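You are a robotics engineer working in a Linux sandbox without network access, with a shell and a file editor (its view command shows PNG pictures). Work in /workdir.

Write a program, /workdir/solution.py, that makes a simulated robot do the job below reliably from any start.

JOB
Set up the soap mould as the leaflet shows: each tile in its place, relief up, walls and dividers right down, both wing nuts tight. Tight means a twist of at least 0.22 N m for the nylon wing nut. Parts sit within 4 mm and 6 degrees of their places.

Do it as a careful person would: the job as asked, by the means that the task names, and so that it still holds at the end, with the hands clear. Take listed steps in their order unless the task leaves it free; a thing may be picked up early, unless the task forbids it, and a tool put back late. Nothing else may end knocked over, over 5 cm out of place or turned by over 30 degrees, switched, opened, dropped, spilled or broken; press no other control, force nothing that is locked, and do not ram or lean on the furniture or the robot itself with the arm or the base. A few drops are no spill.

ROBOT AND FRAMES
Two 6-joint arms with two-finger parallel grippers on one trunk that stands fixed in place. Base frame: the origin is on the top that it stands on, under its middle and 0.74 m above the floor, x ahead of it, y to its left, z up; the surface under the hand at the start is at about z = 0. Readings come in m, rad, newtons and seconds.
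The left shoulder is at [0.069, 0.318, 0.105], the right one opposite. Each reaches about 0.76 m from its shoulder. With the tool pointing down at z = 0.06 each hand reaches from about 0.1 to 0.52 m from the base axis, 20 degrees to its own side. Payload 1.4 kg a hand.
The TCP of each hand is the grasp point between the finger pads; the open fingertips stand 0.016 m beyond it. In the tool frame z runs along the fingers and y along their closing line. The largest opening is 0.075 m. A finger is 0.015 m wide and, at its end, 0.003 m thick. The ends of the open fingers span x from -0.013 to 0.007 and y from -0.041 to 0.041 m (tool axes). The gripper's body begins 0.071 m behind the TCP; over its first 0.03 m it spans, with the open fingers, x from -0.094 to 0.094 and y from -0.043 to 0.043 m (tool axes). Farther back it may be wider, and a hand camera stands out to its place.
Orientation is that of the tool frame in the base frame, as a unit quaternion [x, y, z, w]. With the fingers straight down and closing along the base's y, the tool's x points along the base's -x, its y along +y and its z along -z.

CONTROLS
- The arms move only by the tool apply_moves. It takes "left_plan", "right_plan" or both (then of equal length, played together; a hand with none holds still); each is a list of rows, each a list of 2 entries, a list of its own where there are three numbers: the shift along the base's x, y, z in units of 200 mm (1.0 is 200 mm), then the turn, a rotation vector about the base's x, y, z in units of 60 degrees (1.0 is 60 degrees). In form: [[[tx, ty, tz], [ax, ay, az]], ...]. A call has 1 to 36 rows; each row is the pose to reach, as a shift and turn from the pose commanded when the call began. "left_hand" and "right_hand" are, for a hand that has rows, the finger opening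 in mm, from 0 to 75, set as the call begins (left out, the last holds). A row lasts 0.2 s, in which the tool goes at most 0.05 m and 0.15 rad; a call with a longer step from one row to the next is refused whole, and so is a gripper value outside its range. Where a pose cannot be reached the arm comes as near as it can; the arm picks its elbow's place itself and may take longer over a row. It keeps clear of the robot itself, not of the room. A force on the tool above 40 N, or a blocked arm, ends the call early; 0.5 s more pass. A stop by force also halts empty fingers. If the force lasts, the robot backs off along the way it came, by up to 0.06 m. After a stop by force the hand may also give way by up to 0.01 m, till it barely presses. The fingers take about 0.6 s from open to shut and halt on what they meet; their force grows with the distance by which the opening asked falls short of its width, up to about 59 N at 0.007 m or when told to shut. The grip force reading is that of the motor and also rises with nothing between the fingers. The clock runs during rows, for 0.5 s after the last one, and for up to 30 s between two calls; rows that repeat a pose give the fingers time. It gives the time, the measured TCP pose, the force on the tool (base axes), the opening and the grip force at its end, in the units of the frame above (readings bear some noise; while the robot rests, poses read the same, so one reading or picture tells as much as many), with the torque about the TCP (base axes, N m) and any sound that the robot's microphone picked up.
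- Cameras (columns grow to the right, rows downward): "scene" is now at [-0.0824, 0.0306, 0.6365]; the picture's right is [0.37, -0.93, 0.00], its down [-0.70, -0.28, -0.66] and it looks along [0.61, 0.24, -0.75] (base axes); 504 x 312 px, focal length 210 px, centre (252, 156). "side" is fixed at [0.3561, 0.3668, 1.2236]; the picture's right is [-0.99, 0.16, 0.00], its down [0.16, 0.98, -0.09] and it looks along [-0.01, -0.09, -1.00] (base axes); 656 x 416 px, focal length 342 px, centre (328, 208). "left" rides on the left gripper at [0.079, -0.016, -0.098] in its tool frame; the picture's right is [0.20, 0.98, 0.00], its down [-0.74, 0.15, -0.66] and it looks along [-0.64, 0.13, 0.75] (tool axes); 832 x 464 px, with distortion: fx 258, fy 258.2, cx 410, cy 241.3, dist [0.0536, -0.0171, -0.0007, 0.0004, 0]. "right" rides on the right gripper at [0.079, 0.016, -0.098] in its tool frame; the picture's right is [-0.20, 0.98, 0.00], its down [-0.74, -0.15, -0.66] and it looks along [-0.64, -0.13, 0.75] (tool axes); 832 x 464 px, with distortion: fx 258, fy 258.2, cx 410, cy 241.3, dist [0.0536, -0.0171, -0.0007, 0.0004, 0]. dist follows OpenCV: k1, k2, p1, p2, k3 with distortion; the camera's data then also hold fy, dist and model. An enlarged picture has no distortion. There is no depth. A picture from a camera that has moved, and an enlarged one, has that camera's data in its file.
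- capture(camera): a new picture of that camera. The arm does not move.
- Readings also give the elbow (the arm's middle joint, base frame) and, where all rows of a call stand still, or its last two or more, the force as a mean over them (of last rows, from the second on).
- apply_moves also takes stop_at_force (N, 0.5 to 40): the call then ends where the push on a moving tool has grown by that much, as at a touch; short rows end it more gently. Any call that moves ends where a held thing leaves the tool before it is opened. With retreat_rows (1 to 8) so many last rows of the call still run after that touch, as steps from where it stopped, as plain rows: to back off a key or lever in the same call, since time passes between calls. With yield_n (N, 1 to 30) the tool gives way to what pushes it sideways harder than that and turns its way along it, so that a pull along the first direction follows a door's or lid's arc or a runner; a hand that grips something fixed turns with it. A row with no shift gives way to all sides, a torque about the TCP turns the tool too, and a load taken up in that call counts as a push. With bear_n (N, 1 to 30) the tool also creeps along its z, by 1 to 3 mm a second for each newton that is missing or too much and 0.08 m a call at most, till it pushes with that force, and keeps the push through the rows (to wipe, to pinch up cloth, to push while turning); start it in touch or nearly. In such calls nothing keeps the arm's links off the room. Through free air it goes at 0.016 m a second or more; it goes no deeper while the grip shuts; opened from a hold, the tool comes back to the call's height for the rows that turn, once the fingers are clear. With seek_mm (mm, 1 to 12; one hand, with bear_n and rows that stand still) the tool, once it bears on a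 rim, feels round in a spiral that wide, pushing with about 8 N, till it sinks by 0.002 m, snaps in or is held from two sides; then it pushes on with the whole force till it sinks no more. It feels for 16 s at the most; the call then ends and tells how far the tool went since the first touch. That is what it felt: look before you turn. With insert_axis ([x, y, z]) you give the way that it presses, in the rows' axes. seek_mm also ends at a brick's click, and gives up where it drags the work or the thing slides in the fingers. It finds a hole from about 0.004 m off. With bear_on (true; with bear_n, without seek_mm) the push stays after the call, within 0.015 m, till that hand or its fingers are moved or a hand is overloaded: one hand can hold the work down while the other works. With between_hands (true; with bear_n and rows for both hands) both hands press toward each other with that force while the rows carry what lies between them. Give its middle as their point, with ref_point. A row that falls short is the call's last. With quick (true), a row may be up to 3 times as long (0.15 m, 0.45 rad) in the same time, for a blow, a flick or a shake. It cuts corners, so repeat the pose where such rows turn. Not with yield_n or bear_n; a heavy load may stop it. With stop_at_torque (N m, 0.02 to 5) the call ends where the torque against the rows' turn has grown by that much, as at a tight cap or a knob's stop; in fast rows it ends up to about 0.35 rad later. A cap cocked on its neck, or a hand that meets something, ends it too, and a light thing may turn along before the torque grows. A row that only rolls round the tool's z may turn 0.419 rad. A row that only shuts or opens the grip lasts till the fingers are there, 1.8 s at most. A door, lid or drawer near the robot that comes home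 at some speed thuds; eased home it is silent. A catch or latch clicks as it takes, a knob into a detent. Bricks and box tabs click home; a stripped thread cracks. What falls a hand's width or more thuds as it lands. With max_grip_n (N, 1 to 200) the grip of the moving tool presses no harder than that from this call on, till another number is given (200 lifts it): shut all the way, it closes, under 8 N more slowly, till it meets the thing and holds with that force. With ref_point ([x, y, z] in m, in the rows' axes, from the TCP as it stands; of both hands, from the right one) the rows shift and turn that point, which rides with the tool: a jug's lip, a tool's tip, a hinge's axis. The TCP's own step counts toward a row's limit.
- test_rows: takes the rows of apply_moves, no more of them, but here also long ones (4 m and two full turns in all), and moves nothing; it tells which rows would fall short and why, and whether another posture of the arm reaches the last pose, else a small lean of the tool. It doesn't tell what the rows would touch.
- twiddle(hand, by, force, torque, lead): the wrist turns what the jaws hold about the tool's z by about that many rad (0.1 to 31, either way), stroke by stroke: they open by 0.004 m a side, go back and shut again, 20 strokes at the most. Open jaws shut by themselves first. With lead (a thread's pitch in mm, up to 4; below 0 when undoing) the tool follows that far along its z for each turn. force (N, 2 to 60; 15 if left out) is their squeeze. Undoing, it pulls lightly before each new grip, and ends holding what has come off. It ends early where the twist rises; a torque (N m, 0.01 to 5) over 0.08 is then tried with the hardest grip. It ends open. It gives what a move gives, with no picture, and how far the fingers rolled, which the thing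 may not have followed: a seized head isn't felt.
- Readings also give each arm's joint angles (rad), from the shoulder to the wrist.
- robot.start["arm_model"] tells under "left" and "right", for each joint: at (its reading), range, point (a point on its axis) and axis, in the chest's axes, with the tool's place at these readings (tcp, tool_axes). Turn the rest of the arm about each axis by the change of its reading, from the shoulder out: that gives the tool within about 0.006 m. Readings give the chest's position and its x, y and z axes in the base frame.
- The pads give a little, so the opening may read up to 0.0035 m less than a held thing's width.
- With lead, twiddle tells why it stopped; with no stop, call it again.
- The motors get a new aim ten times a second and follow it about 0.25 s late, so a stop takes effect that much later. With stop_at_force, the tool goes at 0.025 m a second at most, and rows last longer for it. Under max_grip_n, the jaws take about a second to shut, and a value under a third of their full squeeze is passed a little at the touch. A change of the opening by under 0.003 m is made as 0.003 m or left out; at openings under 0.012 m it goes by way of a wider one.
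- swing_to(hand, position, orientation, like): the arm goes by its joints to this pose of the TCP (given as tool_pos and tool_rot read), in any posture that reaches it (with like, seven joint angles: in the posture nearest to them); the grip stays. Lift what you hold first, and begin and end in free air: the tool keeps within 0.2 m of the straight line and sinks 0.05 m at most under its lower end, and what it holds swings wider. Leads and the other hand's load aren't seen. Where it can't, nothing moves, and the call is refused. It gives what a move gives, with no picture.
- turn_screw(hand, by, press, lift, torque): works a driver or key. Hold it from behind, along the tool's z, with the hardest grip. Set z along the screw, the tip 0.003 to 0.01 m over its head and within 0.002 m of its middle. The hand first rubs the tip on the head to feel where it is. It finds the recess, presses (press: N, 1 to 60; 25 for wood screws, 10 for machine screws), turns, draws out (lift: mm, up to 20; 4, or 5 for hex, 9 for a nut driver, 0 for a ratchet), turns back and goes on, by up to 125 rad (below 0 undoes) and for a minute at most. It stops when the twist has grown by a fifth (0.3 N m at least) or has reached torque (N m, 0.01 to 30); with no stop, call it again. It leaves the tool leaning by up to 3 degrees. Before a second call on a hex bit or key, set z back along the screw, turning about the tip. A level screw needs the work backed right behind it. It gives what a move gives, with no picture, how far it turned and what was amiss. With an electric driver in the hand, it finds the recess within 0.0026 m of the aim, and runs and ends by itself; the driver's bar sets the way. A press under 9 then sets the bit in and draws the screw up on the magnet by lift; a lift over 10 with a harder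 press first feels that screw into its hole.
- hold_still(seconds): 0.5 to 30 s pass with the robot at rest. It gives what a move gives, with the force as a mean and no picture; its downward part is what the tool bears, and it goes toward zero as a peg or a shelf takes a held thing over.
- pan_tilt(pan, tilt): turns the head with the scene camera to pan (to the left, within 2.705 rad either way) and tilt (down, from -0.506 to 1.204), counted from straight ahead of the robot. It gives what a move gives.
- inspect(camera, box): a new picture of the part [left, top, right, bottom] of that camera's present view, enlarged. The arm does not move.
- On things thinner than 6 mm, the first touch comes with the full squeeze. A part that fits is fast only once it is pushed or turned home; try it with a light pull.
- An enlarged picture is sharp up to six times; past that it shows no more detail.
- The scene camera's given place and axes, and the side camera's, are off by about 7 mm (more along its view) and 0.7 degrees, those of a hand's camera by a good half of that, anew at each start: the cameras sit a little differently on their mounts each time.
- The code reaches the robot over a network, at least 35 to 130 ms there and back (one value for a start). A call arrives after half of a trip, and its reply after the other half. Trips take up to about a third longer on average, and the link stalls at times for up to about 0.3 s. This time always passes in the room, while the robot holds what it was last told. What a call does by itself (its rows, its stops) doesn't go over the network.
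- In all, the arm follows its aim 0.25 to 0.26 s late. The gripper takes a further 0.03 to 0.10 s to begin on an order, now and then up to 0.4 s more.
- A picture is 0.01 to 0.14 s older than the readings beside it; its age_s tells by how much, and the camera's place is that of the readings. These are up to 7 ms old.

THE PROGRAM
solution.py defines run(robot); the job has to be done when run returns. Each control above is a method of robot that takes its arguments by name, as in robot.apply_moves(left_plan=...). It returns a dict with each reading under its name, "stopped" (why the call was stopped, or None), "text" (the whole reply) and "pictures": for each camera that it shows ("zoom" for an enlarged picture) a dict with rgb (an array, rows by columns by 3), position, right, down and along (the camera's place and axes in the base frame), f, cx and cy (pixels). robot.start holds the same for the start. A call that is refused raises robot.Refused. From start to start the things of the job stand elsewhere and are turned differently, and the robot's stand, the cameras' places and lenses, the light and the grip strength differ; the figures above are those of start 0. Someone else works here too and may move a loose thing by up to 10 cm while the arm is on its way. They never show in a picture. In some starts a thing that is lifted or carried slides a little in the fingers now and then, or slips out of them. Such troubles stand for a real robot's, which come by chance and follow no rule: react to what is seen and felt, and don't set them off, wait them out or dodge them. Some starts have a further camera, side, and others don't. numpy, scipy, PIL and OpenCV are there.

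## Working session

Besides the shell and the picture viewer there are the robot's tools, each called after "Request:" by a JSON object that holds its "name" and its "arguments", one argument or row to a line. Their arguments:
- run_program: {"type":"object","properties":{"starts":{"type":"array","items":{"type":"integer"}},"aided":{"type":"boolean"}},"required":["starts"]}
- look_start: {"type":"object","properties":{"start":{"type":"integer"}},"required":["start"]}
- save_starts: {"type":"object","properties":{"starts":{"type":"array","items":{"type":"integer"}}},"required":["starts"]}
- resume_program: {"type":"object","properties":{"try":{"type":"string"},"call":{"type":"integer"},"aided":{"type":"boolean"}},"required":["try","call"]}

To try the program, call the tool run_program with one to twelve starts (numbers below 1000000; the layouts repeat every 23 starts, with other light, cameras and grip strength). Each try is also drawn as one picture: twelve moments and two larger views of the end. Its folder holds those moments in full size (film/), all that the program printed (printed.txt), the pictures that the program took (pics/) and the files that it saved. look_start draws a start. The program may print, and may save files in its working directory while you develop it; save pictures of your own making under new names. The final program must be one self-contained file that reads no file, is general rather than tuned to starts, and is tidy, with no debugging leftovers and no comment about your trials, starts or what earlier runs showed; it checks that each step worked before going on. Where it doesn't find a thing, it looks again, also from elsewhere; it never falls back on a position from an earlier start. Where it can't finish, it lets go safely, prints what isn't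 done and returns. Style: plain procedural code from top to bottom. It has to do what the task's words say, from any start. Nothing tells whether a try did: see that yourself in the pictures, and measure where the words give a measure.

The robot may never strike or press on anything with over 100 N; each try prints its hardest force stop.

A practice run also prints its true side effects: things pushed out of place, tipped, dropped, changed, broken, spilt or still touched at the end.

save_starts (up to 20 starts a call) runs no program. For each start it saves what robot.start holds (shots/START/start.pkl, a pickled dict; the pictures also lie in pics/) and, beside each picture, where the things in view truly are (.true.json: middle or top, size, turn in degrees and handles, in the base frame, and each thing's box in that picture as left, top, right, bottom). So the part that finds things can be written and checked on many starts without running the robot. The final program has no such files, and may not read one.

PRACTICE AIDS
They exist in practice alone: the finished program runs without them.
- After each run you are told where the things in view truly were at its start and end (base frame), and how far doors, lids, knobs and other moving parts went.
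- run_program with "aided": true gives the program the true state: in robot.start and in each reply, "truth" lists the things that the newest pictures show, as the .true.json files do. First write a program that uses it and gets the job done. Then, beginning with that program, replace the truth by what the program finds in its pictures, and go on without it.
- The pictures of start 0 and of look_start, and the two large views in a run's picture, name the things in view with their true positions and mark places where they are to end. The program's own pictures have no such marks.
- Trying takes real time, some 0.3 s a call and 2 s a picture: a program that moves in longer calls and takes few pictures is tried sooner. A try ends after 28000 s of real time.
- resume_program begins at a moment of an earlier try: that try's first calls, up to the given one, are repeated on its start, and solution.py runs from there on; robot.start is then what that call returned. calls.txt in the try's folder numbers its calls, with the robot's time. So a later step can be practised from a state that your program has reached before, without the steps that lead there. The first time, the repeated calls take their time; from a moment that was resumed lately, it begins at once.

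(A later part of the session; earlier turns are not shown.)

```bash
cd /workdir && cat src/9_nuts.py src/9z_job.py
```

```text
# ---------------------------------------------------------------- screwing a nut down

# Half open, the fingers straddle the nut's hub and push both wings round; wide open, they clear the wings.
STRADDLE, CLEAR_OF_WINGS = 0.019, 0.062
STROKE, WING_LAG, RAISED, ASKEW = np.radians(200), 0.56, 0.009, np.radians(3)
TIGHT = 0.36


def stroke_poses(stroke, yaws):
    R = stroke["lean"] @ rz(yaws) @ DOWN
    return pose(R, stroke["centre"] - R @ [-0.002, -0.001, 0.016])


def plan_stroke(job, name):
    """The arm, its lean and its first and last heading for a stroke to the right about the nut's stud."""
    around, yaws, options = obstacles(job, [name]), np.arange(72) * np.pi / 36, []
    centre = apply(job["poses"]["base"], np.r_[job["placed"][name][:2, 3], (CLEAT_TOP + 6.5) / 1000])
    leans = [np.zeros(3)] + [rz(way * np.pi / 4) @ [size, 0, 0] for size in (0.07, 0.14, 0.2) for way in range(8)]
    for arm in ARMS:
        for lean in leans:
            stroke = {"arm": arm, "centre": centre, "lean": rot(lean),
                      "trim": np.zeros(6), "press": -0.001, "idle": [0.08], "snug": False}
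            tools = stroke_poses(stroke, yaws)
            q, margin = joints_for(job, arm, tools)
            room = clearance(shift(0, 0, RAISED) @ tools, hand_balls(arm, CLEAR_OF_WINGS), around)
            margin = np.minimum(margin, 20 * np.minimum(room, room_for_arm(job, arm, q, around)))
            worst = np.min([np.roll(margin, k) for k in range(round(STROKE / yaws[1]) + 1)], 0)
            merit, first = min(worst.max(), 0.14) - 0.25 * norm(lean), yaws[worst.argmax()]
            tried = sum(arm == other["arm"] and norm(rotvec(other["lean"]) - lean) < 0.1
                        for other in job["failed"].get("stroke", []))
            options += [(merit - 0.2 * tried, dict(stroke, first=first, last=first - STROKE))] * int(merit > -0.15)
    if not options:
        raise Setback("no hand has room to turn the wing nut")
    return best_of(options)[1]


def stroke_yaw(job, stroke):
    """The hand's present heading, counted on from the middle of the stroke."""
    middle_yaw = (stroke["first"] + stroke["last"]) / 2
    return middle_yaw + heading(rz(-middle_yaw) @ stroke["lean"].T @ aim(job, stroke["arm"])[:3, :3] @ DOWN)


def too_high(job, stroke):
    return (tool(job, stroke["arm"]) - stroke_poses(stroke, stroke_yaw(job, stroke)))[2, 3]


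def sweep(job, stroke, yaw, jaws=None, lift=0.0, **options):
    """Sets the jaws, then turns the hand about the stud to a heading. Shortens a stroke that is out of reach."""
    arm, start = stroke["arm"], stroke_yaw(job, stroke)
    yaws = np.linspace(start, yaw, int(abs(yaw - start) / 0.13) + 2)
    path = list(joints_for(job, arm, pose(p=stroke["trim"][:3] + [0, 0, lift]) @ stroke_poses(stroke, yaws))[0])
    stopped = play(job, arm, [job["command"][arm]] * (0 if jaws is None else 4) + path, jaws, **options)
    if stopped != OUT_OF_REACH:
        return stopped
    end = "last" if yaw < start else "first"
    stroke[end] = stroke_yaw(job, stroke) + 0.05 * np.sign(start - yaw)
    if stroke["first"] - stroke["last"] < 1.8:
        job["failed"].setdefault("stroke", []).append(stroke)
        raise Setback(f"the {arm} hand has too little room to turn the wing nut")
    return sweep(job, stroke, stroke[end], lift=lift)


def open_up(job, stroke):
    """Takes the fingers off the wings, and opens them wide only where a leaning hand's lower tip misses the cleat."""
    sweep(job, stroke, stroke_yaw(job, stroke), STRADDLE + 0.012, RAISED)
    set_jaws(job, stroke["arm"], CLEAR_OF_WINGS)


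def on_stud(job, seat, height, yaw):
    """The pose of a nut on the stud of a seat, so high over the cleat."""
    return pose(rz(yaw), apply(job["poses"]["base"], np.r_[seat[:2, 3], CLEAT_TOP / 1000 + height]))


def read_nut(job, arm, name):
    """Fits where the hand is, and how far the nut has turned and sunk on its stud. Gives its height over the cleat."""
    view = look(job, arm, outline(job, name, margin=0.02))
    scene, before = scene_now(job)
    others = [other for other in mould(job) if other != name]
    calibrated = tool_for(dict(job, joint_error=job["calibration"]), arm, joints(job, arm))
    likely = nudged(calibrated, offset(before[arm], calibrated) * [1, 1, 0.5, 0, 0, 1])
    priors = [prior(arm, None, likely, (3, 3, 1.5), (0.15, 0.15, 0.5))]
    priors += [belief(job, other, before) for other in others[1:]]
    for spread in (0, 3, 8):
        poses = (search([view], scene, before, [arm], set(others), spread, spread / 10, before[name])
                 if spread else before)
        result, tries = fit([view], scene, poses, priors, set(others)), []
        for turn, height in [(turn, height) for turn in (0, 0.8, -0.8, 1.6) for height in (0.0015, 0.005)]:
            if turn == 0 or best_of(tries)[0] < 0.8:
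                poses = dict(result["poses"],
                             **{name: on_stud(job, job["placed"][name], height, heading(before[name]) + turn)})
                poses = search([view], scene, poses, [name], {name}, (0.3, 0.3, 1.2), (0.5, 0.5, 15))
                alone = fit([view], scene, poses, [belief(job, name, poses)], {name}, (4, 3), 3.0)
                tries.append((shows(job, alone, name), alone))
        merit, alone = best_of(tries)
        if min(merit, total_share(result, others)) > 0.6 - 0.1 * (spread == 8):
            adopt(job, alone, others + [name], arm)
            return (inv(job["poses"]["base"]) @ job["poses"][name])[2, 3] - CLEAT_TOP / 1000
    raise Setback("the wing nut is not seen on its stud")


def turn_nut(job, stroke, snug):
    """Takes the nut round to the stroke's end, in small steps once it is snug. Gives True as soon as it is tight."""
    arm, jaws, press = stroke["arm"], STRADDLE, stroke["press"]
    for _ in range(40):
        if snug:
            press = np.clip(press + too_high(job, stroke) / 2, -0.003, 0.012)
            yaw = max(stroke_yaw(job, stroke) - 0.13 * (jaws is None), stroke["last"])
            stopped = sweep(job, stroke, yaw, jaws, -press)
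        else:
            stopped = sweep(job, stroke, stroke["last"], jaws, -press, stop_at_torque=0.2)
        torque, jaws = job["now"][arm + "_wrist_torque"][2], None
        twist = torque - np.median(stroke["idle"])
        if norm(offset(aim(job, arm), tool(job, arm))[:2] - stroke["trim"][:2]) > 0.013:
            raise Setback("the fingers have slid off the wing nut")
        if twist > TIGHT and (job["now"][arm + "_finger_force"] > 6 or twist > TIGHT + 0.2):
            return True
        if stroke_yaw(job, stroke) < stroke["last"] + 0.02:
            break
        snug |= "torque" in (stopped or "")
    stroke["press"] = np.clip(press + 0.6 * (too_high(job, stroke) + 0.001), -0.004, 0.006)
    stroke["snug"] = twist > 0.13
    stroke["idle"] += [torque] * (not stroke["snug"])
    return False


def askew_cleat(job, name):
    """The cleat under a nut, if it has been dragged round and has not defied being set square; else None."""
    for cleat, seat in job["placed"].items():
        if job["kind"][cleat] == "cleat" and seat[0, 3] * job["placed"][name][0, 3] > 0:
            swung = heading(inv(job["poses"]["base"]) @ job["poses"][cleat])
            if abs(np.sin(swung)) > ASKEW and job["nudged"].count(cleat) < 3:
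                return cleat
    return None


def square_up(job, name):
    """Swings a cleat back about its stud, by shutting the fingers on it where it should be."""
    job["nudged"].append(name)
    seat, around = job["placed"][name], obstacles(job, [name])
    goal, far_out = job["poses"]["base"] @ seat, np.abs(GRASPS["cleat"]["tool"][:, 1, 3]) > 0.035
    costs = grasp_costs(job, name, goal, around, only=np.array([far_out & GRASPS["cleat"]["upright"]] * len(ARMS)))
    if np.isfinite(costs.min()):
        grasp = grasp_at("cleat", *np.unravel_index(costs.argmin(), costs.shape))
        arm, jaws = grasp["arm"], grasp["width"] + 0.024
        travel_to(job, arm, goal @ grasp["tool"] @ BACK_OFF, jaws)
        locate(job, arm, name, goal)
        job["poses"][name] = job["poses"]["base"] @ seat
        grip(job, name, grasp)
        job["held"] = None
        set_jaws(job, arm, jaws)
        glide(job, arm, [aim(job, arm) @ BACK_OFF], step=0.008)
        locate(job, arm, name, goal)


def screw_down(job, name):
    """Turns a nut that sits on its stud, stroke by stroke, till it is tight or has dragged the cleat askew."""
    stroke = plan_stroke(job, name)
    arm = stroke["arm"]
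    travel_to(job, arm, shift(0, 0, 0.03) @ stroke_poses(stroke, stroke["first"]), CLEAR_OF_WINGS)
    job["doubted"].add(name)
    height = read_nut(job, arm, name)
    job["doubted"].remove(name)
    stroke["trim"] = lag(job, arm)
    for n in range(24):
        if askew_cleat(job, name):
            move_by(job, arm, z=0.04)
            return
        behind = (heading(job["poses"][name]) - stroke["first"]) % np.pi
        yaw = stroke["first"] + (behind - np.pi) * (behind > (1.75 if n else 0.6))
        sweep(job, stroke, yaw, lift=RAISED if n else 0.03)
        start = stroke_poses(stroke, stroke_yaw(job, stroke))
        start[2, 3] += abs(start[2, 1]) * CLEAR_OF_WINGS / 2
        line_up(job, arm, start, stroke["centre"][None], 0.0015, trim=stroke["trim"] if n else None)
        stroke["trim"] = lag(job, arm)
        tight = turn_nut(job, stroke, stroke["snug"] or height < 0.0013)
        job["poses"][name] = pose(rz(heading(tool(job, arm)) + WING_LAG), job["poses"][name][:3, 3])
        open_up(job, stroke)
        if tight:
            height = min(height, read_nut(job, arm, name))
            if height < 0.0025:
                job["tight"].add(name)
                break
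            sweep(job, stroke, stroke["first"], STRADDLE)
            open_up(job, stroke)
        sweep(job, stroke, stroke["first"], lift=RAISED)
        height = min(height, read_nut(job, arm, name))
    move_by(job, arm, z=0.04)
    if name not in job["tight"]:
        raise Setback("the wing nut does not go down to the cleat")

# ---------------------------------------------------------------- the job

def begin(robot):
    """All that the program knows, as one dict; at first only what the start's readings tell."""
    start = robot.start
    job = {"robot": robot, "now": dict(start), "first pan": start["head pan, tilt"][0],
           "lens": dict(start["pictures"], head=start["pictures"]["scene"]),
           "head": camera_pose(start["pictures"]["scene"]), "bench colour": {},
           "walls": [], "low things": [], "clutter": np.ones(cells(*BENCH, CELL).shape[:2], np.float32),
           "adrift": set(ARMS), "out": set(ARMS), "calibrated": False,
           "kind": {"base": "base", "rack": "rack"}, "poses": {}, "last seen": {}, "doubted": set(),
           "held": None, "placed": {}, "tight": set(), "nudged": [], "in vain": [], "failed": {}, "setbacks": 0}
    job["command"] = {arm: joints(job, arm) for arm in ARMS}
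    job["nominal mount"] = dict({arm: inv(read_pose(job, arm)) @ camera_pose(job["lens"][arm]) for arm in ARMS},
                                head=np.eye(4))
    for kind, _ in sum(STEPS, []):
        job["kind"][f"{kind} {sum(other == kind for other in job['kind'].values()) + 1}"] = kind
    return job


def parts(job):
    return [name for name, kind in job["kind"].items() if kind in ENTRY]


def prepare(job):
    """Finds the parts and what stands around them, and calibrates the robot on them."""
    job.update(stand=dict.fromkeys(ARMS + ["head"], np.eye(4)), mount=dict(job["nominal mount"]), poses={},
               calibration=dict.fromkeys(ARMS, np.zeros(6)), joint_error=dict.fromkeys(ARMS, np.zeros(6)))
    views = [wide_view(job, vantage) for vantage in VANTAGES]
    for names, tall_area in ((["base"], 0.05), (parts(job), 0.025)):
        merits = survey(job, names, views)
        if "base" not in job["poses"]:
            raise Setback("the mould's base is not to be seen")
        merits.update(find_rack(job, views))
        align_head(job, views)
        map_clutter(job, views, tall_area)
    calibrate(job, views)
    job["doubted"] = {name for name in merits if merits[name] < LIKELY}


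def find_rack(job, views):
    """Fits the rack and its dividers as one, trying the supposed long divider as either row. Gives their merits.

    The two rows look much alike but for their slots."""
    names = ["rack"] + [name for name in parts(job) if job["kind"][name] in DIVIDERS]
    slots = [np.eye(4)] + [shift(x, y, RACK_TOP) for kind in DIVIDERS for x, y in RACK_SLOTS[kind]]
    row, tries = job["poses"].get(names[1]), [(0.5, None)]
    for turn, y in [] if row is None else [(turn, y) for turn in (0, np.pi) for y in (-0.024, 0.024)]:
        rack = pose(rz(heading(row) + turn), apply(row, (0, y, 0)) * [1, 1, 0])
        trial = dict(job, poses=dict(job["poses"], **{name: rack @ slot for name, slot in zip(names, slots)}))
        merit = find_group(trial, views, names, (0, 5))
        marks = sum(marks_seen(view, bench_scene(trial), poses_with(trial, [view]), name, job["kind"][name])
                    for view in views for name in names[1:])
        tries.append((merit and merit + 0.03 * marks, trial["poses"]))
    poses = best_of(tries)[1]
    job["poses"].update(poses or {})
    return dict.fromkeys(names if poses else [], SURE)


def empty(job, seats):
    return [(kind, seat) for kind, seat in seats if not any(seat is taken for taken in job["placed"].values())]


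def open_seats(job):
    """The seats that are still empty in the first step that is not done."""
    return next((empty(job, step) for step in STEPS if empty(job, step)), [])


def loose_nuts(job):
    return [name for name in job["placed"] if job["kind"][name] == "nut" and name not in job["tight"]]


def next_move(job):
    """Brings one part to its seat, or a stage nearer to it. A part that lies astray on the mould goes first."""
    if loose_nuts(job) and not job["held"]:
        cleat = askew_cleat(job, loose_nuts(job)[0])
        return square_up(job, cleat) if cleat else screw_down(job, loose_nuts(job)[0])
    seats, loose = open_seats(job), [name for name in parts(job) if name in job["poses"] and name not in job["placed"]]
    in_hand = [job["held"]["name"]] if job["held"] else []
    astray = [name for name in loose if on_mould(job, name) and name not in in_hand]
    due = [name for name in loose if job["kind"][name] in dict(seats)]
    plan = plan_move(job, in_hand or astray or due, [] if len(in_hand + astray) > 1 else seats)
    if plan is None:
        for name in [] if in_hand else astray or due:
            job["doubted"].add(name)
            rule_out(job, job["kind"][name], job["poses"][name])
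        raise Setback("no way is found to take the next part")
    try:
        if "slide" in plan:
            slide(job, plan)
        elif job["held"] or pick(job, plan):
            (put_in if "seat" in plan else hand_over if "next grasp" in plan else put_down)(job, plan)
    except Setback:
        job["failed"].setdefault(job["kind"][plan["name"]], []).append(plan["grasp"])
        raise


def get_clear(job, arm):
    """Lifts what the hand holds over the mould, or else lets go of whatever is between its fingers and draws back."""
    held = job["held"]
    if holds(job, arm):
        lowest = outline(job, held["name"])[:, 2].min()
        if lowest < 0.1 and glide(job, arm, [shift(0, 0, 0.105 - lowest) @ tool(job, arm)], step=0.008):
            let_go(job)
    elif held or tool(job, arm)[2, 3] < 0.125:
        glide(job, arm, [tool(job, arm)] * 2, jaws=opening(job, arm) + 0.012 * (job["now"][arm + "_finger_force"] > 3))
        glide(job, arm, [aim(job, arm) @ shift(0, 0, -0.05 if held else -0.03)], step=0.008)


def camera_beliefs(views):
    return [prior(view["body"], None, view["pose"], 0.8, 0.1) for view in views]


def find_group(job, views, names, spreads=(0, 5, 25, 60)):
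    """Finds some things again that move as one. Gives how well they show, or 0 if they are not found."""
    scene, before, best = bench_scene(job), poses_with(job, views), (0.4, None)
    for mm in spreads:
        if best[0] < 0.7:
            poses = search(views, scene, before, names, set(names), (mm, mm, 0), (0, 0, mm / 4)) if mm else before
            priors = camera_beliefs(views) + [belief(job, name, poses) for name in names]
            result = fit(views, scene, poses, priors, set(names), (6, 4, 3), 3.0)
            if total_share(result, names) > best[0] + 0.03:
                best = total_share(result, names), result
    if best[1] is None:
        return 0
    adopt(job, best[1], names)
    return best[0]


def out_of_place(job, views, names):
    """Those of the named parts that do not show where they should in the views."""
    poses = poses_with(job, views)
    priors = camera_beliefs(views) + [prior(name, None, poses[name], 0.7, 0.3) for name in job["poses"]]
    result = fit(views, bench_scene(job), poses, priors, set(job["poses"]), (4, 3), 3.0)
    return [name for name in names if result["count"][name] > 40 and shows(job, result, name) < 0.5]


def take_stock(job):
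    """Gets the hands out of the way, and finds anew the mould and each part that is not where it was."""
    for arm in sorted(job["out"], key=lambda arm: holds(job, arm)):
        get_clear(job, arm)
    views = [wide_view(job, vantage) for vantage in VANTAGES[:2]]
    job["last seen"].update(job["poses"])
    for name in job["doubted"]:
        job["poses"].pop(name, None)
        job["placed"].pop(name, None)
    if not find_group(job, views, mould(job)):
        raise Setback("the mould is not to be seen")
    loose = [name for name in parts(job) if name not in job["placed"]
             and not (job["held"] and job["held"]["name"] == name)]
    if "rack" in job["poses"] and out_of_place(job, views, ["rack"]):
        find_group(job, views, ["rack"])
    lost = [name for name in loose if name not in job["poses"]]
    lost += out_of_place(job, views, [name for name in loose if name in job["poses"]])
    merits = survey(job, lost, views)
    spotted = {name: job["poses"].pop(name) for name in lost if name in job["poses"]}
    for name in sorted(lost, key=merits.get, reverse=True):
        guesses = [poses[name] for poses in (spotted, job["last seen"]) if name in poses]
        if job["kind"][name] == "nut" and placed_of(job, "cleat"):
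            guesses += [on_stud(job, seat, 0.004, yaw) for _, seat in empty(job, STEPS[-1])
                        for yaw in np.arange(4) * np.pi / 4]
        track_down(job, name, views, guesses)
    exposed = [name for name in job["placed"]
               if job["kind"][name] in TILES + ("wall",) and not placed_of(job, "long divider")]
    for name in out_of_place(job, views, exposed) if exposed else []:
        seat = job["placed"].pop(name)
        if not track_down(job, name, views, [job["last seen"][name]]) or sits_in(job, name, seat, 0.0015):
            job["placed"][name], job["poses"][name] = seat, job["last seen"][name]
    for name in [name for name in lost if name in job["poses"]]:
        for kind, seat in empty(job, sum(STEPS, [])):
            if kind == job["kind"][name] and sits_in(job, name, seat):
                job["placed"][name] = seat
    job["doubted"].clear()


def work(job):
    """Goes through the leaflet's steps, taking stock after each setback, till all is done or many tries fail."""
    tries, done, unsure = 0, 0, False
    while (open_seats(job) or loose_nuts(job) or unsure) and tries < 14:
        try:
            if not job["calibrated"]:
                prepare(job)
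            elif unsure or job["doubted"]:
                take_stock(job)
            unsure = False
            if open_seats(job) or loose_nuts(job):
                next_move(job)
        except Exception as setback:
            print("Setback:", setback)
            job["setbacks"], unsure = job["setbacks"] + 1, True
            if job["held"]:
                job["held"]["setbacks"] += 1
        progress = len(job["placed"]) + len(job["tight"])
        tries, done = (0, progress) if progress > done else (tries + 1, done)


def finish(job):
    """Lays down what is still held, takes the hands clear, and tells what is not done."""
    try:
        if job["held"]:
            plan = plan_aside(job, job["held"]["name"], job["held"])
            if plan:
                put_down(job, plan)
        for arm in sorted(job["out"]):
            get_clear(job, arm)
            rest(job, arm)
    except Exception as setback:
        print("Setback:", setback)
    undone = [f"{name} is not in place" for name in parts(job) if name not in job["placed"]]
    undone += [f"{name} is not tight" for name in loose_nuts(job)]
    print("Not done: " + "; ".join(undone) if undone else "The mould is set up.")


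def run(robot):
    job = begin(robot)
    work(job)
    finish(job)
```

```bash
cd /workdir && cat src/5_motion.py src/7_calibration.py src/7z_fallen.py; ls runs/070_start153 runs/070_start153/film; ls shots | head -50
```

```text
# ---------------------------------------------------------------- moving

OUT_OF_REACH = "out of reach"


class Setback(Exception):
    """A step did not work; the message says what was seen or felt."""


def note(job, reply):
    job["now"].update(reply)
    return reply


def read_pose(job, arm):
    return pose(Rotation.from_quat(job["now"][arm + "_tool_rot"]).as_matrix(), job["now"][arm + "_tool_pos"])


def joints(job, arm):
    return inverse(arm, read_pose(job, arm))[0]


def tool(job, arm):
    return tool_for(job, arm, joints(job, arm))


def opening(job, arm):
    return job["now"][arm + "_opening"]


def aim(job, arm):
    """Where the tool was last told to go."""
    return tool_for(job, arm, job["command"][arm])


def rows_between(arm, a, b):
    """Joint angles that lead from a to b in steps that a row can take."""
    d = offset(forward(arm, b), forward(arm, a))
    steps = np.linspace(a, b, int(max(norm(d[:3]) / 0.044, norm(d[3:]) / 0.135, np.abs(b - a).max() / 0.3)) + 2)
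    return [b] if len(steps) == 2 else [q for pair in zip(steps, steps[1:]) for q in rows_between(arm, *pair)]


def play(job, arm, path, jaws=None, **options):
    """Sends the arm through a list of joint angles, a row each. Gives the reason if it was stopped or fell short."""
    path = [job["command"][arm]] + [np.clip(q, Q_LOW + 0.005, Q_HIGH - 0.005) for q in path]
    rows = path[:1] + [q for pair in zip(path, path[1:]) for q in rows_between(arm, *pair)]
    if jaws is not None:
        options[arm + "_hand"] = float(np.clip(jaws * 1000, 0, 75))
    for first in range(0, len(rows) - 1, 36):
        poses = forward(arm, rows[first:first + 37])
        plan = [(offset(T, poses[0]) / np.repeat([0.2, np.pi / 3], 3)).reshape(2, 3).tolist() for T in poses[1:]]
        stopped = note(job, job["robot"].apply_moves(**{arm + "_plan": plan}, **options))["stopped"]
        if OUT_OF_REACH in job["now"]["text"] and np.abs(joints(job, arm) - rows[first + len(plan)]).max() > 0.12:
            stopped = stopped or OUT_OF_REACH
        job["command"][arm] = joints(job, arm) if stopped else rows[first + len(plan)]
        if stopped or OUT_OF_REACH in job["now"]["text"]:
            job["adrift"].add(arm)
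        held = job["held"]
        if held and held["arm"] == arm:
            job["poses"][held["name"]] = tool(job, arm) @ held["in_hand"]
            if opening(job, arm) < held["least_opening"]:
                job["held"] = None
                job["doubted"].add(held["name"])
                raise Setback(f"the {job['kind'][held['name']]} slipped out of the fingers")
        if stopped:
            return stopped
    return None


def line(start, end, step):
    d = offset(end, start)
    n = int(max(norm(d[:3]), 0.2 * norm(d[3:])) / step - 1e-6) + 1
    return [nudged(start, d * k / n) for k in range(1, n + 1)]


def glide(job, arm, targets, step=0.015, **options):
    """Moves the tool along straight lines through the targets."""
    corners = [aim(job, arm)] + list(targets)
    poses = [T for a, b in zip(corners, corners[1:]) for T in line(a, b, step)]
    return play(job, arm, joints_for(job, arm, np.array(poses))[0], **options)


def set_jaws(job, arm, width, force=200):
    play(job, arm, [job["command"][arm]], jaws=width, max_grip_n=force)


def lag(job, arm):
    """How far the aim lies beyond the tool, which weight and friction hold back."""
    limit = np.repeat([0.016, 0.08], 3)
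    return np.clip(offset(aim(job, arm), tool(job, arm)), -limit, limit)


def reach(job, arm, target, **options):
    return glide(job, arm, [nudged(target, lag(job, arm))], **options)


def move_by(job, arm, x=0.0, y=0.0, z=0.0, **options):
    return glide(job, arm, [shift(x, y, z) @ aim(job, arm)], **options)


def line_up(job, arm, target, points, within, way=(0, 0, -1), trim=None):
    """Comes at the target along way, again and again, till the points that ride with the tool land within so much."""
    trim, way, forces = lag(job, arm) if trim is None else trim, np.array(way, float), []
    for n in range(9):
        near = nudged(target, trim)
        stopped = glide(job, arm, [pose(p=-0.009 * way) @ near, near], step=0.006)
        forces.append(np.array(job["now"][arm + "_force"]))
        if stopped or norm(forces[-1] - forces[0]) > 14 or (n and norm(trim[:3]) > 0.022):
            raise Setback(f"the {arm} hand meets something while lining up")
        error = offset(target, tool(job, arm))
        misses = error[:3] + np.cross(error[3:], points - target[:3, 3])
        if norm(np.cross(misses, way)).max() < within * (1 + 0.12 * n) and abs(error[:3] @ way) < 0.003:
            break
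        trim = trim + error * (0.8 if n < 2 else 0.5)
    job["hanging"] = {"force": job["now"][arm + "_force"][2], "lag": lag(job, arm)}


def bearing_force(job, arm):
    """How much harder the tool is pushed up than when it last hung free."""
    return job["now"][arm + "_force"][2] - job["hanging"]["force"]


def lower(job, arm, target, press=4.0):
    """Lowers the tool to the target, pressing lightly where it hangs back. Gives how far above it ends."""
    for n in range(6):
        error = offset(target, tool(job, arm))
        if n and (error[2] > -0.001 or bearing_force(job, arm) > press or lag(job, arm)[2] < -0.0155):
            break
        down = max(error[2] - 0.0005, -0.004) if n else error[2]
        deeper = nudged(aim(job, arm), np.r_[error[:2] / 2, down, error[3:] / 2])
        if glide(job, arm, [deeper], step=0.005, stop_at_force=20):
            break
    return tool(job, arm)[2, 3] - target[2, 3]


def ease_off(job, arm, lean=(0, 0, 0)):
    """Takes the load off the tool, but for a light push the way of lean."""
    glide(job, arm, [shift(0, 0, 0.001) @ pose(p=lean) @ tool(job, arm)])


def holds(job, arm):
    return job["held"] is not None and job["held"]["arm"] == arm


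def travel(job, arm, q, jaws=None):
    """Takes the arm to the joint angles q, clear of all things. An idle other arm is put to rest first."""
    other, held = other_arm(arm), job["held"]
    if not holds(job, other) and np.abs(q - Q_REST).max() > 0.01:
        rest(job, other)
    job["out"].add(arm)
    job["joint_error"][arm] = job["calibration"][arm]
    balls, around = hand_balls(arm, opening(job, arm)), obstacles(job, [held["name"]] if holds(job, arm) else [])
    if holds(job, arm):
        balls = np.vstack([balls, part_balls(job["kind"][held["name"]], held["in_hand"])])
    if other in job["out"]:
        around["blocks"] = (around["blocks"] + hand_blocks(tool(job, other), opening(job, other))
                            + link_blocks(job, other, joints(job, other)))
    path, room = route(job, arm, job["command"][arm], q, balls, around)
    tools = tool_for(job, arm, path)
    turn = np.abs(np.diff(path, axis=0)).max(1)
    gone = np.maximum(norm(np.diff(tools[:, :3, 3], axis=0)), 0.3 * turn) / np.clip(room[1:], 0.012, 0.036)
    time = np.r_[0, np.cumsum(gone + 1e-6)]
    rows = np.array([np.interp(np.linspace(0, time[-1], int(time[-1]) + 2)[1:], time, angles) for angles in path.T]).T
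    stopped = play(job, arm, list(rows) + [q], jaws=jaws)
    if stopped:
        raise Setback(f"the {arm} arm was stopped on its way: {stopped}")
    if arm in job["adrift"] and room[-1] > 0.008:
        T, like = forward(arm, q), np.insert(q, 2, 0).tolist()
        position, orientation = T[:3, 3].tolist(), Rotation.from_matrix(T[:3, :3]).as_quat().tolist()
        try:
            note(job, job["robot"].swing_to(hand=arm, position=position, orientation=orientation, like=like))
            job["adrift"].discard(arm)
        except job["robot"].Refused:
            pass


def travel_to(job, arm, T, jaws=None):
    job["joint_error"][arm] = job["calibration"][arm]
    travel(job, arm, np.clip(joints_for(job, arm, T)[0], Q_LOW + 0.01, Q_HIGH - 0.01), jaws)


def rest(job, arm):
    if arm in job["out"]:
        travel(job, arm, Q_REST)
        job["out"].discard(arm)


# ---------------------------------------------------------------- calibrating the arms and cameras on the parts

FINGERTIP = np.array([0.0, 0.0, 0.016])


def fingertips_seen(job, arm):
    """Where the point between the fingertips lies for the hand's camera, or None if the fingers show badly."""
    views = []
    for width in (0.02, 0.075):
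        set_jaws(job, arm, width)
        view = look(job, arm, apply(tool(job, arm), np.array(cuboid(-30, 15, -55, 55, -20, 25)) / 1000))
        view["only here"] = [("hand", FINGERS[k], shift(0, k * opening(job, arm) / 2, 0)) for k in (-1, 1)]
        views.append(dict(view, body="camera", mount=np.eye(4)))
    nominal = job["nominal mount"][arm]
    poses = search(views, [], {"hand": np.eye(4), "camera": nominal}, ["camera"], {"hand"}, 3.5, 0.1)
    result = fit(views, [], poses, [prior("camera", None, nominal, 4, 0.2)], {"hand"}, (5, 3, 2), 2.0)
    return apply(inv(result["poses"]["camera"]), FINGERTIP) if result["share"]["hand"] > 0.7 else None


def viewpoints(job, arm, centres, count, earlier=()):
    """Joint angles, as unlike each other and the earlier ones as may be, to look at a centre from a safe height."""
    rng, chosen, n = np.random.default_rng(job["setbacks"]), list(earlier), 800
    centre = rng.choice(centres, n) + [0, 0, 0.02]
    bearing = np.arctan2(*(centre - arm_foot(arm)).T[1::-1])
    R = (rz(bearing) @ ry(-rng.uniform(-0.2, 0.9, n))
         @ rx(rng.uniform(-0.45, 0.45, n)) @ rz(rng.uniform(-1.2, 1.2, n)) @ DOWN)
    tools = pose(R, centre - R[:, :, 2] * rng.uniform(0.14, 0.21, (n, 1)))
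    q, margin = joints_for(job, arm, tools)
    room = np.minimum(clearance(tools, hand_balls(arm, 0.075), obstacles(job)),
                      room_for_arm(job, arm, q, obstacles(job)))
    q = q[(margin > 0.1) & (tools[:, 2, 3] > 0.14) & (room > 0.035)]
    while len(q) and len(chosen) < len(earlier) + count:
        gaps = norm((q[:, None] - chosen) * [3, 2, 2, 1, 1, 0.6]).min(1) if chosen else -norm(q - q.mean(0))
        chosen.append(q[gaps.argmax()])
    return chosen[len(earlier):]


def landmarks(job):
    return {name for name in job["poses"] if job["kind"][name] != "nut"}


def total_share(result, names):
    found = sum(result["share"][name] * result["count"][name] for name in names)
    return found / (sum(result["count"][name] for name in names) + 10)


def anchored(job, view, mm, degrees):
    """The view with its camera's pose fitted to the parts in it; None if that fails."""
    body, scene, poses, names = view["body"], bench_scene(job), poses_with(job, [view]), landmarks(job)
    for spread in (1, 2, 0.5, 3):
        start = search([view], scene, poses, [body], names, spread * mm,
                       spread * degrees, view["pose"] @ shift(0, 0, 0.1))
        result = fit([view], scene, start, [prior(body, None, start[body], 10, 2)], names, (8, 5, 3), 5.0)
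        if total_share(result, names) > 0.55:
            return dict(view, pose=result["poses"][body], covariance=result["covariance"][body], maps={})
    return None


def adjust(job, views):
    """Fits the parts and the views' cameras to one another."""
    poses, names = poses_with(job, views), landmarks(job)
    priors = [prior(view["body"], None, view["pose"], 6, 0.6) for view in views]
    priors += [belief(job, name, poses) for name in names]
    result = fit(views, bench_scene(job), poses, priors, names, (6, 4, 3, 2), 6.0)
    job["poses"].update({name: result["poses"][name] for name in names})
    start = result["poses"]
    for view in views:
        alone = fit([view], bench_scene(job), start,
                    [prior(view["body"], None, start[view["body"]], 10, 2)], names, (2,), 6.0)
        view.update(pose=alone["poses"][view["body"]], covariance=alone["covariance"][view["body"]])


def solve_calibration(job, source, views, fingertips=None):
    """Finds how an arm or the head stands, how its joints misread and how its camera sits. Gives each view's misfit."""
    views = [view for view in views if view["source"] == source]
    mount_sigma = np.repeat([0.007, 0.012] if source == "head" else [0.004, 0.005], 3)
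    sigma = np.r_[0.015, 0.015, 0.004, 0.012, 0.02, 0.02, np.full(6, 0.03), mount_sigma]
    floor = np.diag(np.repeat([0.0007, 0.003], 3) ** 2)
    weights = [np.linalg.cholesky(inv(4 * view["covariance"] + floor)).T for view in views]

    def residuals(x):
        stand, joint_error, mount = (x * sigma).reshape(3, 6)
        job["stand"][source] = nudged(np.eye(4), stand)
        job["mount"][source] = nudged(job["nominal mount"][source], mount)
        job["calibration"][source] = job["joint_error"][source] = joint_error
        misfits = []
        for view, weight in zip(views, weights):
            T = job["stand"][source] @ view["reading"] if source == "head" else tool_for(job, source, view["reading"])
            misfits.append(weight @ offset(T @ job["mount"][source] @ inv(view["mount"]), view["pose"]))
        if fingertips is not None:
            misfits.append((apply(job["mount"][source], fingertips) - FINGERTIP) / 0.0003)
        return np.concatenate(misfits + [x])

    best = least_squares(residuals, np.zeros(len(sigma)), loss="soft_l1", f_scale=2, max_nfev=25).x
    return norm(residuals(best)[:6 * len(views)].reshape(-1, 6))


def align_head(job, views):
    """Makes the head's views agree with one another, by way of the parts that are known so far."""
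    fitted = list(filter(None, (anchored(job, view, 8, 1) for view in views)))
    adjust(job, fitted)
    solve_calibration(job, "head", fitted)
    for view in views:
        view["pose"] = job["stand"]["head"] @ view["reading"] @ job["mount"]["head"] @ inv(view["mount"])
    adjust(job, views)


def calibrate(job, head_views):
    """Has each hand look at the parts from several sides, and works out the errors of the arms and the head."""
    fingertips, views = dict.fromkeys(ARMS), []
    for arm in ARMS:
        rest(job, arm)
        fingertips[arm], count, visited = fingertips_seen(job, arm), 0, []
        solve_calibration(job, arm, views, fingertips[arm])
        for names in [["base"]] * 4 + [sorted(landmarks(job))] * 5:
            visited += viewpoints(job, arm, [job["poses"][name][:3, 3] for name in names], 1, visited)
            travel(job, arm, visited[-1] if visited else Q_REST)
            if fingertips[arm] is None:
                fingertips[arm] = fingertips_seen(job, arm)
            whole = view_of(job, arm, enlarged(job, arm, (0, 0) + job["lens"][arm]["rgb"].shape[1::-1]))
            view = anchored(job, kept(job, whole), *((4, 0.7) if count else (12, 2.0)))
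            if view:
                views, count = views + [view], count + 1
                solve_calibration(job, arm, views, fingertips[arm])
        if count < 4:
            raise Setback(f"the {arm} hand's camera does not find the parts")
    adjust(job, views)
    find_rack(job, views)
    views += [anchored(job, view, 4, 0.4) or view for view in head_views]
    adjust(job, views)
    for source in ARMS + ["head"]:
        if np.median(solve_calibration(job, source, views, fingertips.get(source))) > 5:
            raise Setback(f"the pictures from the {source} camera do not agree")
    job["calibrated"] = True

# ---------------------------------------------------------------- finding a part that has fallen or been moved

def face_points(kind):
    """Points spread over the faces of a part's bulk, and for each the outward normal times its share of area."""
    low, high = (SHAPES[kind]["boxes"][0] if kind == "cleat"
                 else SHAPES[kind]["box"] * ([0.9, 0.6, 0.9] if kind == "nut" else 1))
    counts = np.clip(np.round((high - low) / np.cbrt(np.prod(high - low)) * 3.5), 1, 16).astype(int)
    points, areas = [], []
    for axis in range(3):
        for sign, side in ((-1, low), (1, high)):
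            steps = [side[k:k + 1] if k == axis else low[k] + (np.arange(n) + 0.5) / n * (high - low)[k]
                     for k, n in enumerate(counts)]
            points.append(np.stack(np.meshgrid(*steps), -1).reshape(-1, 3))
            areas += [sign * np.eye(3)[axis] * np.prod(np.delete((high - low) / counts, axis))] * len(points[-1])
    return np.vstack(points), np.array(areas)


def relief_map(job):
    """The height of the known things over the bench, in cells of 2 mm."""
    placed = [(name, solid, job["poses"][name])
              for name, solid, _ in bench_scene(job) if job["poses"][name][2, 3] < 0.12]
    return np.maximum(from_above(cells(*BENCH, 0.002), placed)[0], 0).astype(np.float32)


def evidence(job, view, kind):
    """For every second pixel: whether it speaks for (1) or against (-1) the part, and the known things' depth."""
    m, camera = SHAPES[kind]["material"][0], camera_of(view)
    poses, own = poses_with(job, [view]), view["material"][::2, ::2] == SHAPES[kind]["material"][0]
    rays = rays_of(view, camera, np.argwhere(np.ones_like(own))[:, ::-1] * 2.0)
    depth, material, _ = cast(camera[:3, 3], rays,
                              [(name, solid, poses[name] @ local) for name, solid, local in bench_scene(job)])
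    known = cv2.dilate((material == m).reshape(own.shape).astype(np.uint8), np.ones((3, 3))) > 0
    points = camera[:3, 3] + rays * np.minimum(depth, 2)[:, None] / np.where(material == 0, 1.1, 1)[:, None]
    on_bench = (free_of_clutter(job["clutter"], points[:, :2]) > 0).reshape(own.shape)
    value = np.where(own, 1.0 * (~known & on_bench), -1) * ~silhouettes(job, view, view["only here"])[::2, ::2]
    return np.dstack([cv2.GaussianBlur(value.astype(np.float32), (0, 0), 1),
                      depth.reshape(own.shape)]).astype(np.float32)


def tumbled(job, views, kind, near=None):
    """Likely poses for a part that may lie anyhow, even on other things, judged by the materials in the views."""
    rng, heights = np.random.default_rng(job["setbacks"]), relief_map(job)
    (points, areas), rim = face_points(kind), SHAPES[kind]["points"]
    points, feet = points - middle(kind), np.vstack([rim[::len(rim) // 150 + 1], points]) - middle(kind)
    maps, radius, seeds = [evidence(job, view, kind) for view in views], norm(feet).max(), []
    for view, values in zip(views, maps):
        camera = camera_of(view)
        rays = rays_of(view, camera, np.argwhere(values[..., 0] > 0.6)[:, ::-1] * 2.0)
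        height = rng.uniform(0, 0.07, (len(rays), 1))
        xy = camera[:2, 3] + rays[:, :2] * (height - camera[2, 3]) / np.minimum(rays[:, 2:], -0.01)
        seeds.append(xy if near is None else xy[norm(xy - near[:2]) < radius + 0.06])
    if not sum(len(xy) for xy in seeds):
        return []

    def weigh(R, xy):
        turned_feet = feet @ R.transpose(0, 2, 1)
        gaps = turned_feet[..., 2] - sample(heights, (turned_feet[..., :2] + xy[:, None] - BENCH[0])[..., ::-1] / 0.002)
        centre = np.c_[xy, -gaps.min(1)]
        ways = rz(np.arange(8) * np.pi / 4)[:, 0]
        tipping = np.max([np.where(turned_feet @ way > -0.003, gaps, 1).min(1) for way in ways], 0) + centre[:, 2]
        world, facing, score = points @ R.transpose(0, 2, 1) + centre[:, None], areas @ R.transpose(0, 2, 1), 0
        for view, values in zip(views, maps):
            camera = camera_of(view)
            rays = world - camera[:3, 3]
            seen = rays @ camera[:3, :3]
            uv = project(view, seen)
            value, depth = np.moveaxis(sample(values, uv / 2), -1, 0)
            shown = ((uv > 0) & (uv < view["size"])).all(2) & (seen[..., 2] < depth + 0.003)
            score += (value * shown * np.maximum(-(facing * rays).sum(2), 0) / norm(rays)).sum(1)
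        return score / len(views) / (norm(areas).sum() / 4) - 15 * tipping, centre

    n, faces = 6000, np.array([rx(k * np.pi / 2) for k in range(2)] + [ry(np.pi / 2)])
    R = (rz(rng.uniform(0, 2 * np.pi, n)) @ rx(rng.normal(size=n) * rng.choice([0, 0.15, 0.5], n))
         @ rz(rng.uniform(0, 2 * np.pi, n)))
    R, xy = R @ rng.choice(faces, n), rng.choice(np.vstack(seeds), n) + rng.normal(size=(n, 2)) * 0.15 * radius
    score, centre = (np.concatenate(column)
                     for column in zip(*[weigh(R[k:k + 1000], xy[k:k + 1000]) for k in range(0, n, 1000)]))
    for count, size in zip((60, 50, 40, 30, 24, 18, 12, 10, 8, 6, 5), np.geomspace(0.012, 0.0012, 11)):
        keep, extent = [], np.abs(R) @ np.ptp(SHAPES[kind]["box"], axis=0)
        for k in np.argsort(-score)[:1500]:
            if len(keep) == count:
                break
            if (norm(centre[keep] - centre[k]) + norm(extent[keep] - extent[k])).min(initial=1) > 0.25 * radius:
                keep.append(k)
        layout = len(keep), 1200 // count, 5
        steps = rng.normal(size=layout) * size * rng.choice([0, 0.5, 1.5], layout)
        steps[:, 0] = 0
        turns = rot((steps[..., 2:] / np.maximum(norm(np.cross(feet[:, None], np.eye(3))).max(0), 0.02)).reshape(-1, 3))
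        R, xy = np.repeat(R[keep], 1200 // count, 0) @ turns, (centre[keep, None, :2] + steps[..., :2]).reshape(-1, 2)
        score, centre = weigh(R, xy)
        best = score.reshape(len(keep), -1).argmax(1) + np.arange(len(keep)) * (1200 // count)
        R, score, centre = R[best], score[best], centre[best]
    return [pose(R[k], centre[k] - R[k] @ middle(kind)) for k in np.argsort(-score) if score[k] > 0.5 * score.max()]


def best_guess(job, views, name, guesses):
    """Fits each guess at a missing part's pose to the views. Gives how well the best one shows, and its pose.

    A part with nothing to lean on most likely lies level."""
    kind, around, tries = job["kind"][name], obstacles(job), [(0, None)]
    scene, poses = bench_scene(job) + [(name, SHAPES[kind], np.eye(4))], poses_with(job, views)
    radii = np.ptp(SHAPES[kind]["box"], axis=0)[[[1, 2], [0, 2], [0, 1]]].max(1) / 2
    degrees = np.degrees(0.003 / np.maximum(radii, 0.02))
    for T in guesses + [T @ flipped(kind) for T in guesses if kind in ("cleat", "nut")]:
        alone = clearance(T[None], part_balls(kind, pose()), around, bench=False)[0] > 0.004
        for level in {False, alone}:
            spread = ((3, 3, 0), (0, 0, degrees.min())) if level else (3, degrees, T @ pose(p=middle(kind)))
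            start = search(views, scene, dict(poses, **{name: levelled(kind, T)[0] if level else T}),
                           [name], {name}, *spread)
            start[name] = right_way_round(views, scene, start, name, kind)
            lying = belief(job, name, start) if level else prior(name, None, start[name], 5, 5)
            result = fit(views, scene, start, [lying], {name}, (5, 3, 3), 3.0)
            likely = 1 - alone * np.clip(40 * levelled(kind, result["poses"][name])[1] - 0.1, 0, 0.3)
            tries.append((likely * shows(job, result, name) * min(result["count"][name] / 60, 1) ** 0.3,
                          result["poses"][name]))
    return best_of(tries)


def close_views(job, centre):
    """Pictures of a place from the nearer hand, taken from two sides and fitted to the known parts."""
    views = []
    for arm in sorted(ARMS, key=lambda arm: norm(centre - arm_foot(arm))):
        for q in [] if views or holds(job, arm) else viewpoints(job, arm, [centre], 3)[1:]:
            travel(job, arm, q, 0.075)
            view = kept(job, look(job, arm, centre + corners_of(np.array([[-0.12, -0.12, 0], [0.12, 0.12, 0.04]]))))
            result = fit([view], bench_scene(job), poses_with(job, [view]),
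                         [prior(view["body"], None, view["pose"], 1, 0.2)], landmarks(job), (5, 3))
            views.append(with_materials(job, dict(view, pose=result["poses"][view["body"]])))
    return views


def track_down(job, name, views, guesses):
    """Looks for a part however it lies: first in the head's views, then from close by. Says whether it was found."""
    kind, last = job["kind"][name], job["last seen"].get(name, job["poses"]["base"])
    job["poses"].pop(name, None)
    merit, T = best_guess(job, views, name,
                          [T for T in guesses + tumbled(job, views, kind) if not ruled_out(job, kind, T)])
    places = [apply(last, middle(kind)), last[:3, 3] + np.random.default_rng(job["setbacks"]).normal(size=3) * 0.1]
    if merit > 0.45:
        guesses, centre = [T] + guesses, apply(T, middle(kind))
        places = [centre] + [place for place in places if norm((place - centre)[:2]) > 0.05]
    for place in places:
        close = close_views(job, place * [1, 1, 0])
        closer, U = best_guess(job, close, name, guesses + tumbled(job, close, kind, place)) if close else (0, None)
        if closer > 0.6 or merit > 0.8:
            job["poses"][name] = U if closer > 0.6 else T
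            return True
    if merit > 0.45:
        rule_out(job, kind, T)
    return False
runs/070_start153:
calls.txt
film
film.png
fit_0027_anchored.jpg
fit_0027_find_group.jpg
fit_0031_fingertips_seen.jpg
fit_0034_anchored.jpg
fit_0036_anchored.jpg
fit_0038_anchored.jpg
fit_0040_anchored.jpg
fit_0042_anchored.jpg
fit_0044_anchored.jpg
fit_0046_anchored.jpg
fit_0048_anchored.jpg
fit_0050_anchored.jpg
fit_0054_fingertips_seen.jpg
fit_0057_anchored.jpg
fit_0059_anchored.jpg
fit_0061_anchored.jpg
fit_0063_anchored.jpg
fit_0065_anchored.jpg
fit_0067_anchored.jpg
fit_0069_anchored.jpg
fit_0072_anchored.jpg
fit_0075_anchored.jpg
fit_0075_find_group.jpg
fit_0078_sight.jpg
fit_0087_locate.jpg
fit_0099_locate.jpg
fit_0101_sight.jpg
fit_0109_locate.jpg
fit_0121_locate.jpg
fit_0123_sight.jpg
fit_0135_locate.jpg
fit_0142_locate.jpg
fit_0153_locate.jpg
fit_0155_sight.jpg
fit_0164_locate.jpg
fit_0173_locate.jpg
fit_0178_locate.jpg
fit_0188_locate.jpg
fit_0190_sight.jpg
fit_0199_locate.jpg
fit_0208_locate.jpg
fit_0210_sight.jpg
fit_0219_locate.jpg
fit_0228_locate.jpg
fit_0231_sight.jpg
fit_0242_locate.jpg
fit_0249_locate.jpg
fit_0254_locate.jpg
fit_0264_locate.jpg
fit_0275_locate.jpg
fit_0281_locate.jpg
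fit_0283_sight.jpg
fit_0294_locate.jpg
fit_0302_locate.jpg
fit_0312_locate.jpg
fit_0318_locate.jpg
fit_0320_sight.jpg
fit_0330_locate.jpg
fit_0335_locate.jpg
fit_0349_locate.jpg
fit_0352_sight.jpg
fit_0367_sight.jpg
fit_0381_locate.jpg
fit_0394_locate.jpg
fit_0396_sight.jpg
fit_0405_locate.jpg
fit_0419_locate.jpg
fit_0423_locate.jpg
fit_0427_locate.jpg
fit_0431_locate.jpg
fit_0437_locate.jpg
fit_0439_sight.jpg
fit_0448_locate.jpg
fit_0455_locate.jpg
fit_0458_locate.jpg
fit_0462_locate.jpg
fit_0466_locate.jpg
fit_0471_locate.jpg
fit_0476_locate.jpg
fit_0478_sight.jpg
fit_0486_locate.jpg
fit_0496_locate.jpg
fit_0500_locate.jpg
fit_0503_locate.jpg
fit_0506_locate.jpg
fit_0511_locate.jpg
fit_0513_sight.jpg
fit_0523_locate.jpg
fit_0537_locate.jpg
fit_0539_sight.jpg
fit_0556_locate.jpg
fit_0568_locate.jpg
fit_0570_sight.jpg
fit_0584_sight.jpg
fit_0596_locate.jpg
fit_0602_locate.jpg
fit_0608_read_nut.jpg
fit_0616_read_nut.jpg
fit_0623_read_nut.jpg
fit_0632_read_nut.jpg
fit_0639_read_nut.jpg
fit_0646_read_nut.jpg
fit_0653_read_nut.jpg
fit_0660_read_nut.jpg
fit_0667_read_nut.jpg
fit_0674_read_nut.jpg
fit_0682_read_nut.jpg
fit_0689_read_nut.jpg
fit_0698_read_nut.jpg
fit_0724_read_nut.jpg
fit_0727_sight.jpg
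fit_0753_find_group.jpg
fit_0753_guess_head.jpg
fit_0757_guess_left.jpg
fit_0759_sight.jpg
fit_0776_sight.jpg
fit_0788_locate.jpg
fit_0795_locate.jpg
fit_0806_locate.jpg
fit_0811_read_nut.jpg
fit_0818_read_nut.jpg
fit_0826_read_nut.jpg
fit_0833_read_nut.jpg
fit_0842_read_nut.jpg
fit_0849_read_nut.jpg
fit_0856_read_nut.jpg
fit_0863_read_nut.jpg
fit_0870_read_nut.jpg
fit_0877_read_nut.jpg
fit_0884_read_nut.jpg
fit_0891_read_nut.jpg
fit_0926_read_nut.jpg
fit_0953_read_nut.jpg
guess_0753_nut .pkl
guess_0757_nut .pkl
pics
printed.txt
solution.py
state_0075.pkl
state_0099.pkl
state_0121.pkl
state_0153.pkl
state_0188.pkl
state_0208.pkl
state_0228.pkl
state_0281.pkl
state_0318.pkl
state_0349.pkl
state_0363.pkl
state_0394.pkl
state_0437.pkl
state_0476.pkl
state_0511.pkl
state_0537.pkl
state_0568.pkl
state_0581.pkl
state_0605.pkl
state_0725.pkl
state_0740.pkl
state_0757.pkl
state_0774.pkl
state_0809.pkl
state_0956.pkl
trace.txt

runs/070_start153/film:
00_0s.png
01_64s.png
02_105s.png
03_205s.png
04_298s.png
05_409s.png
06_560s.png
07_772s.png
08_1005s.png
09_1241s.png
10_1456s.png
11_1676s.png
0
1
10
11
12
13
14
15
16
17
18
19
2
20
21
22
3
4
5
6
7
8
9
```

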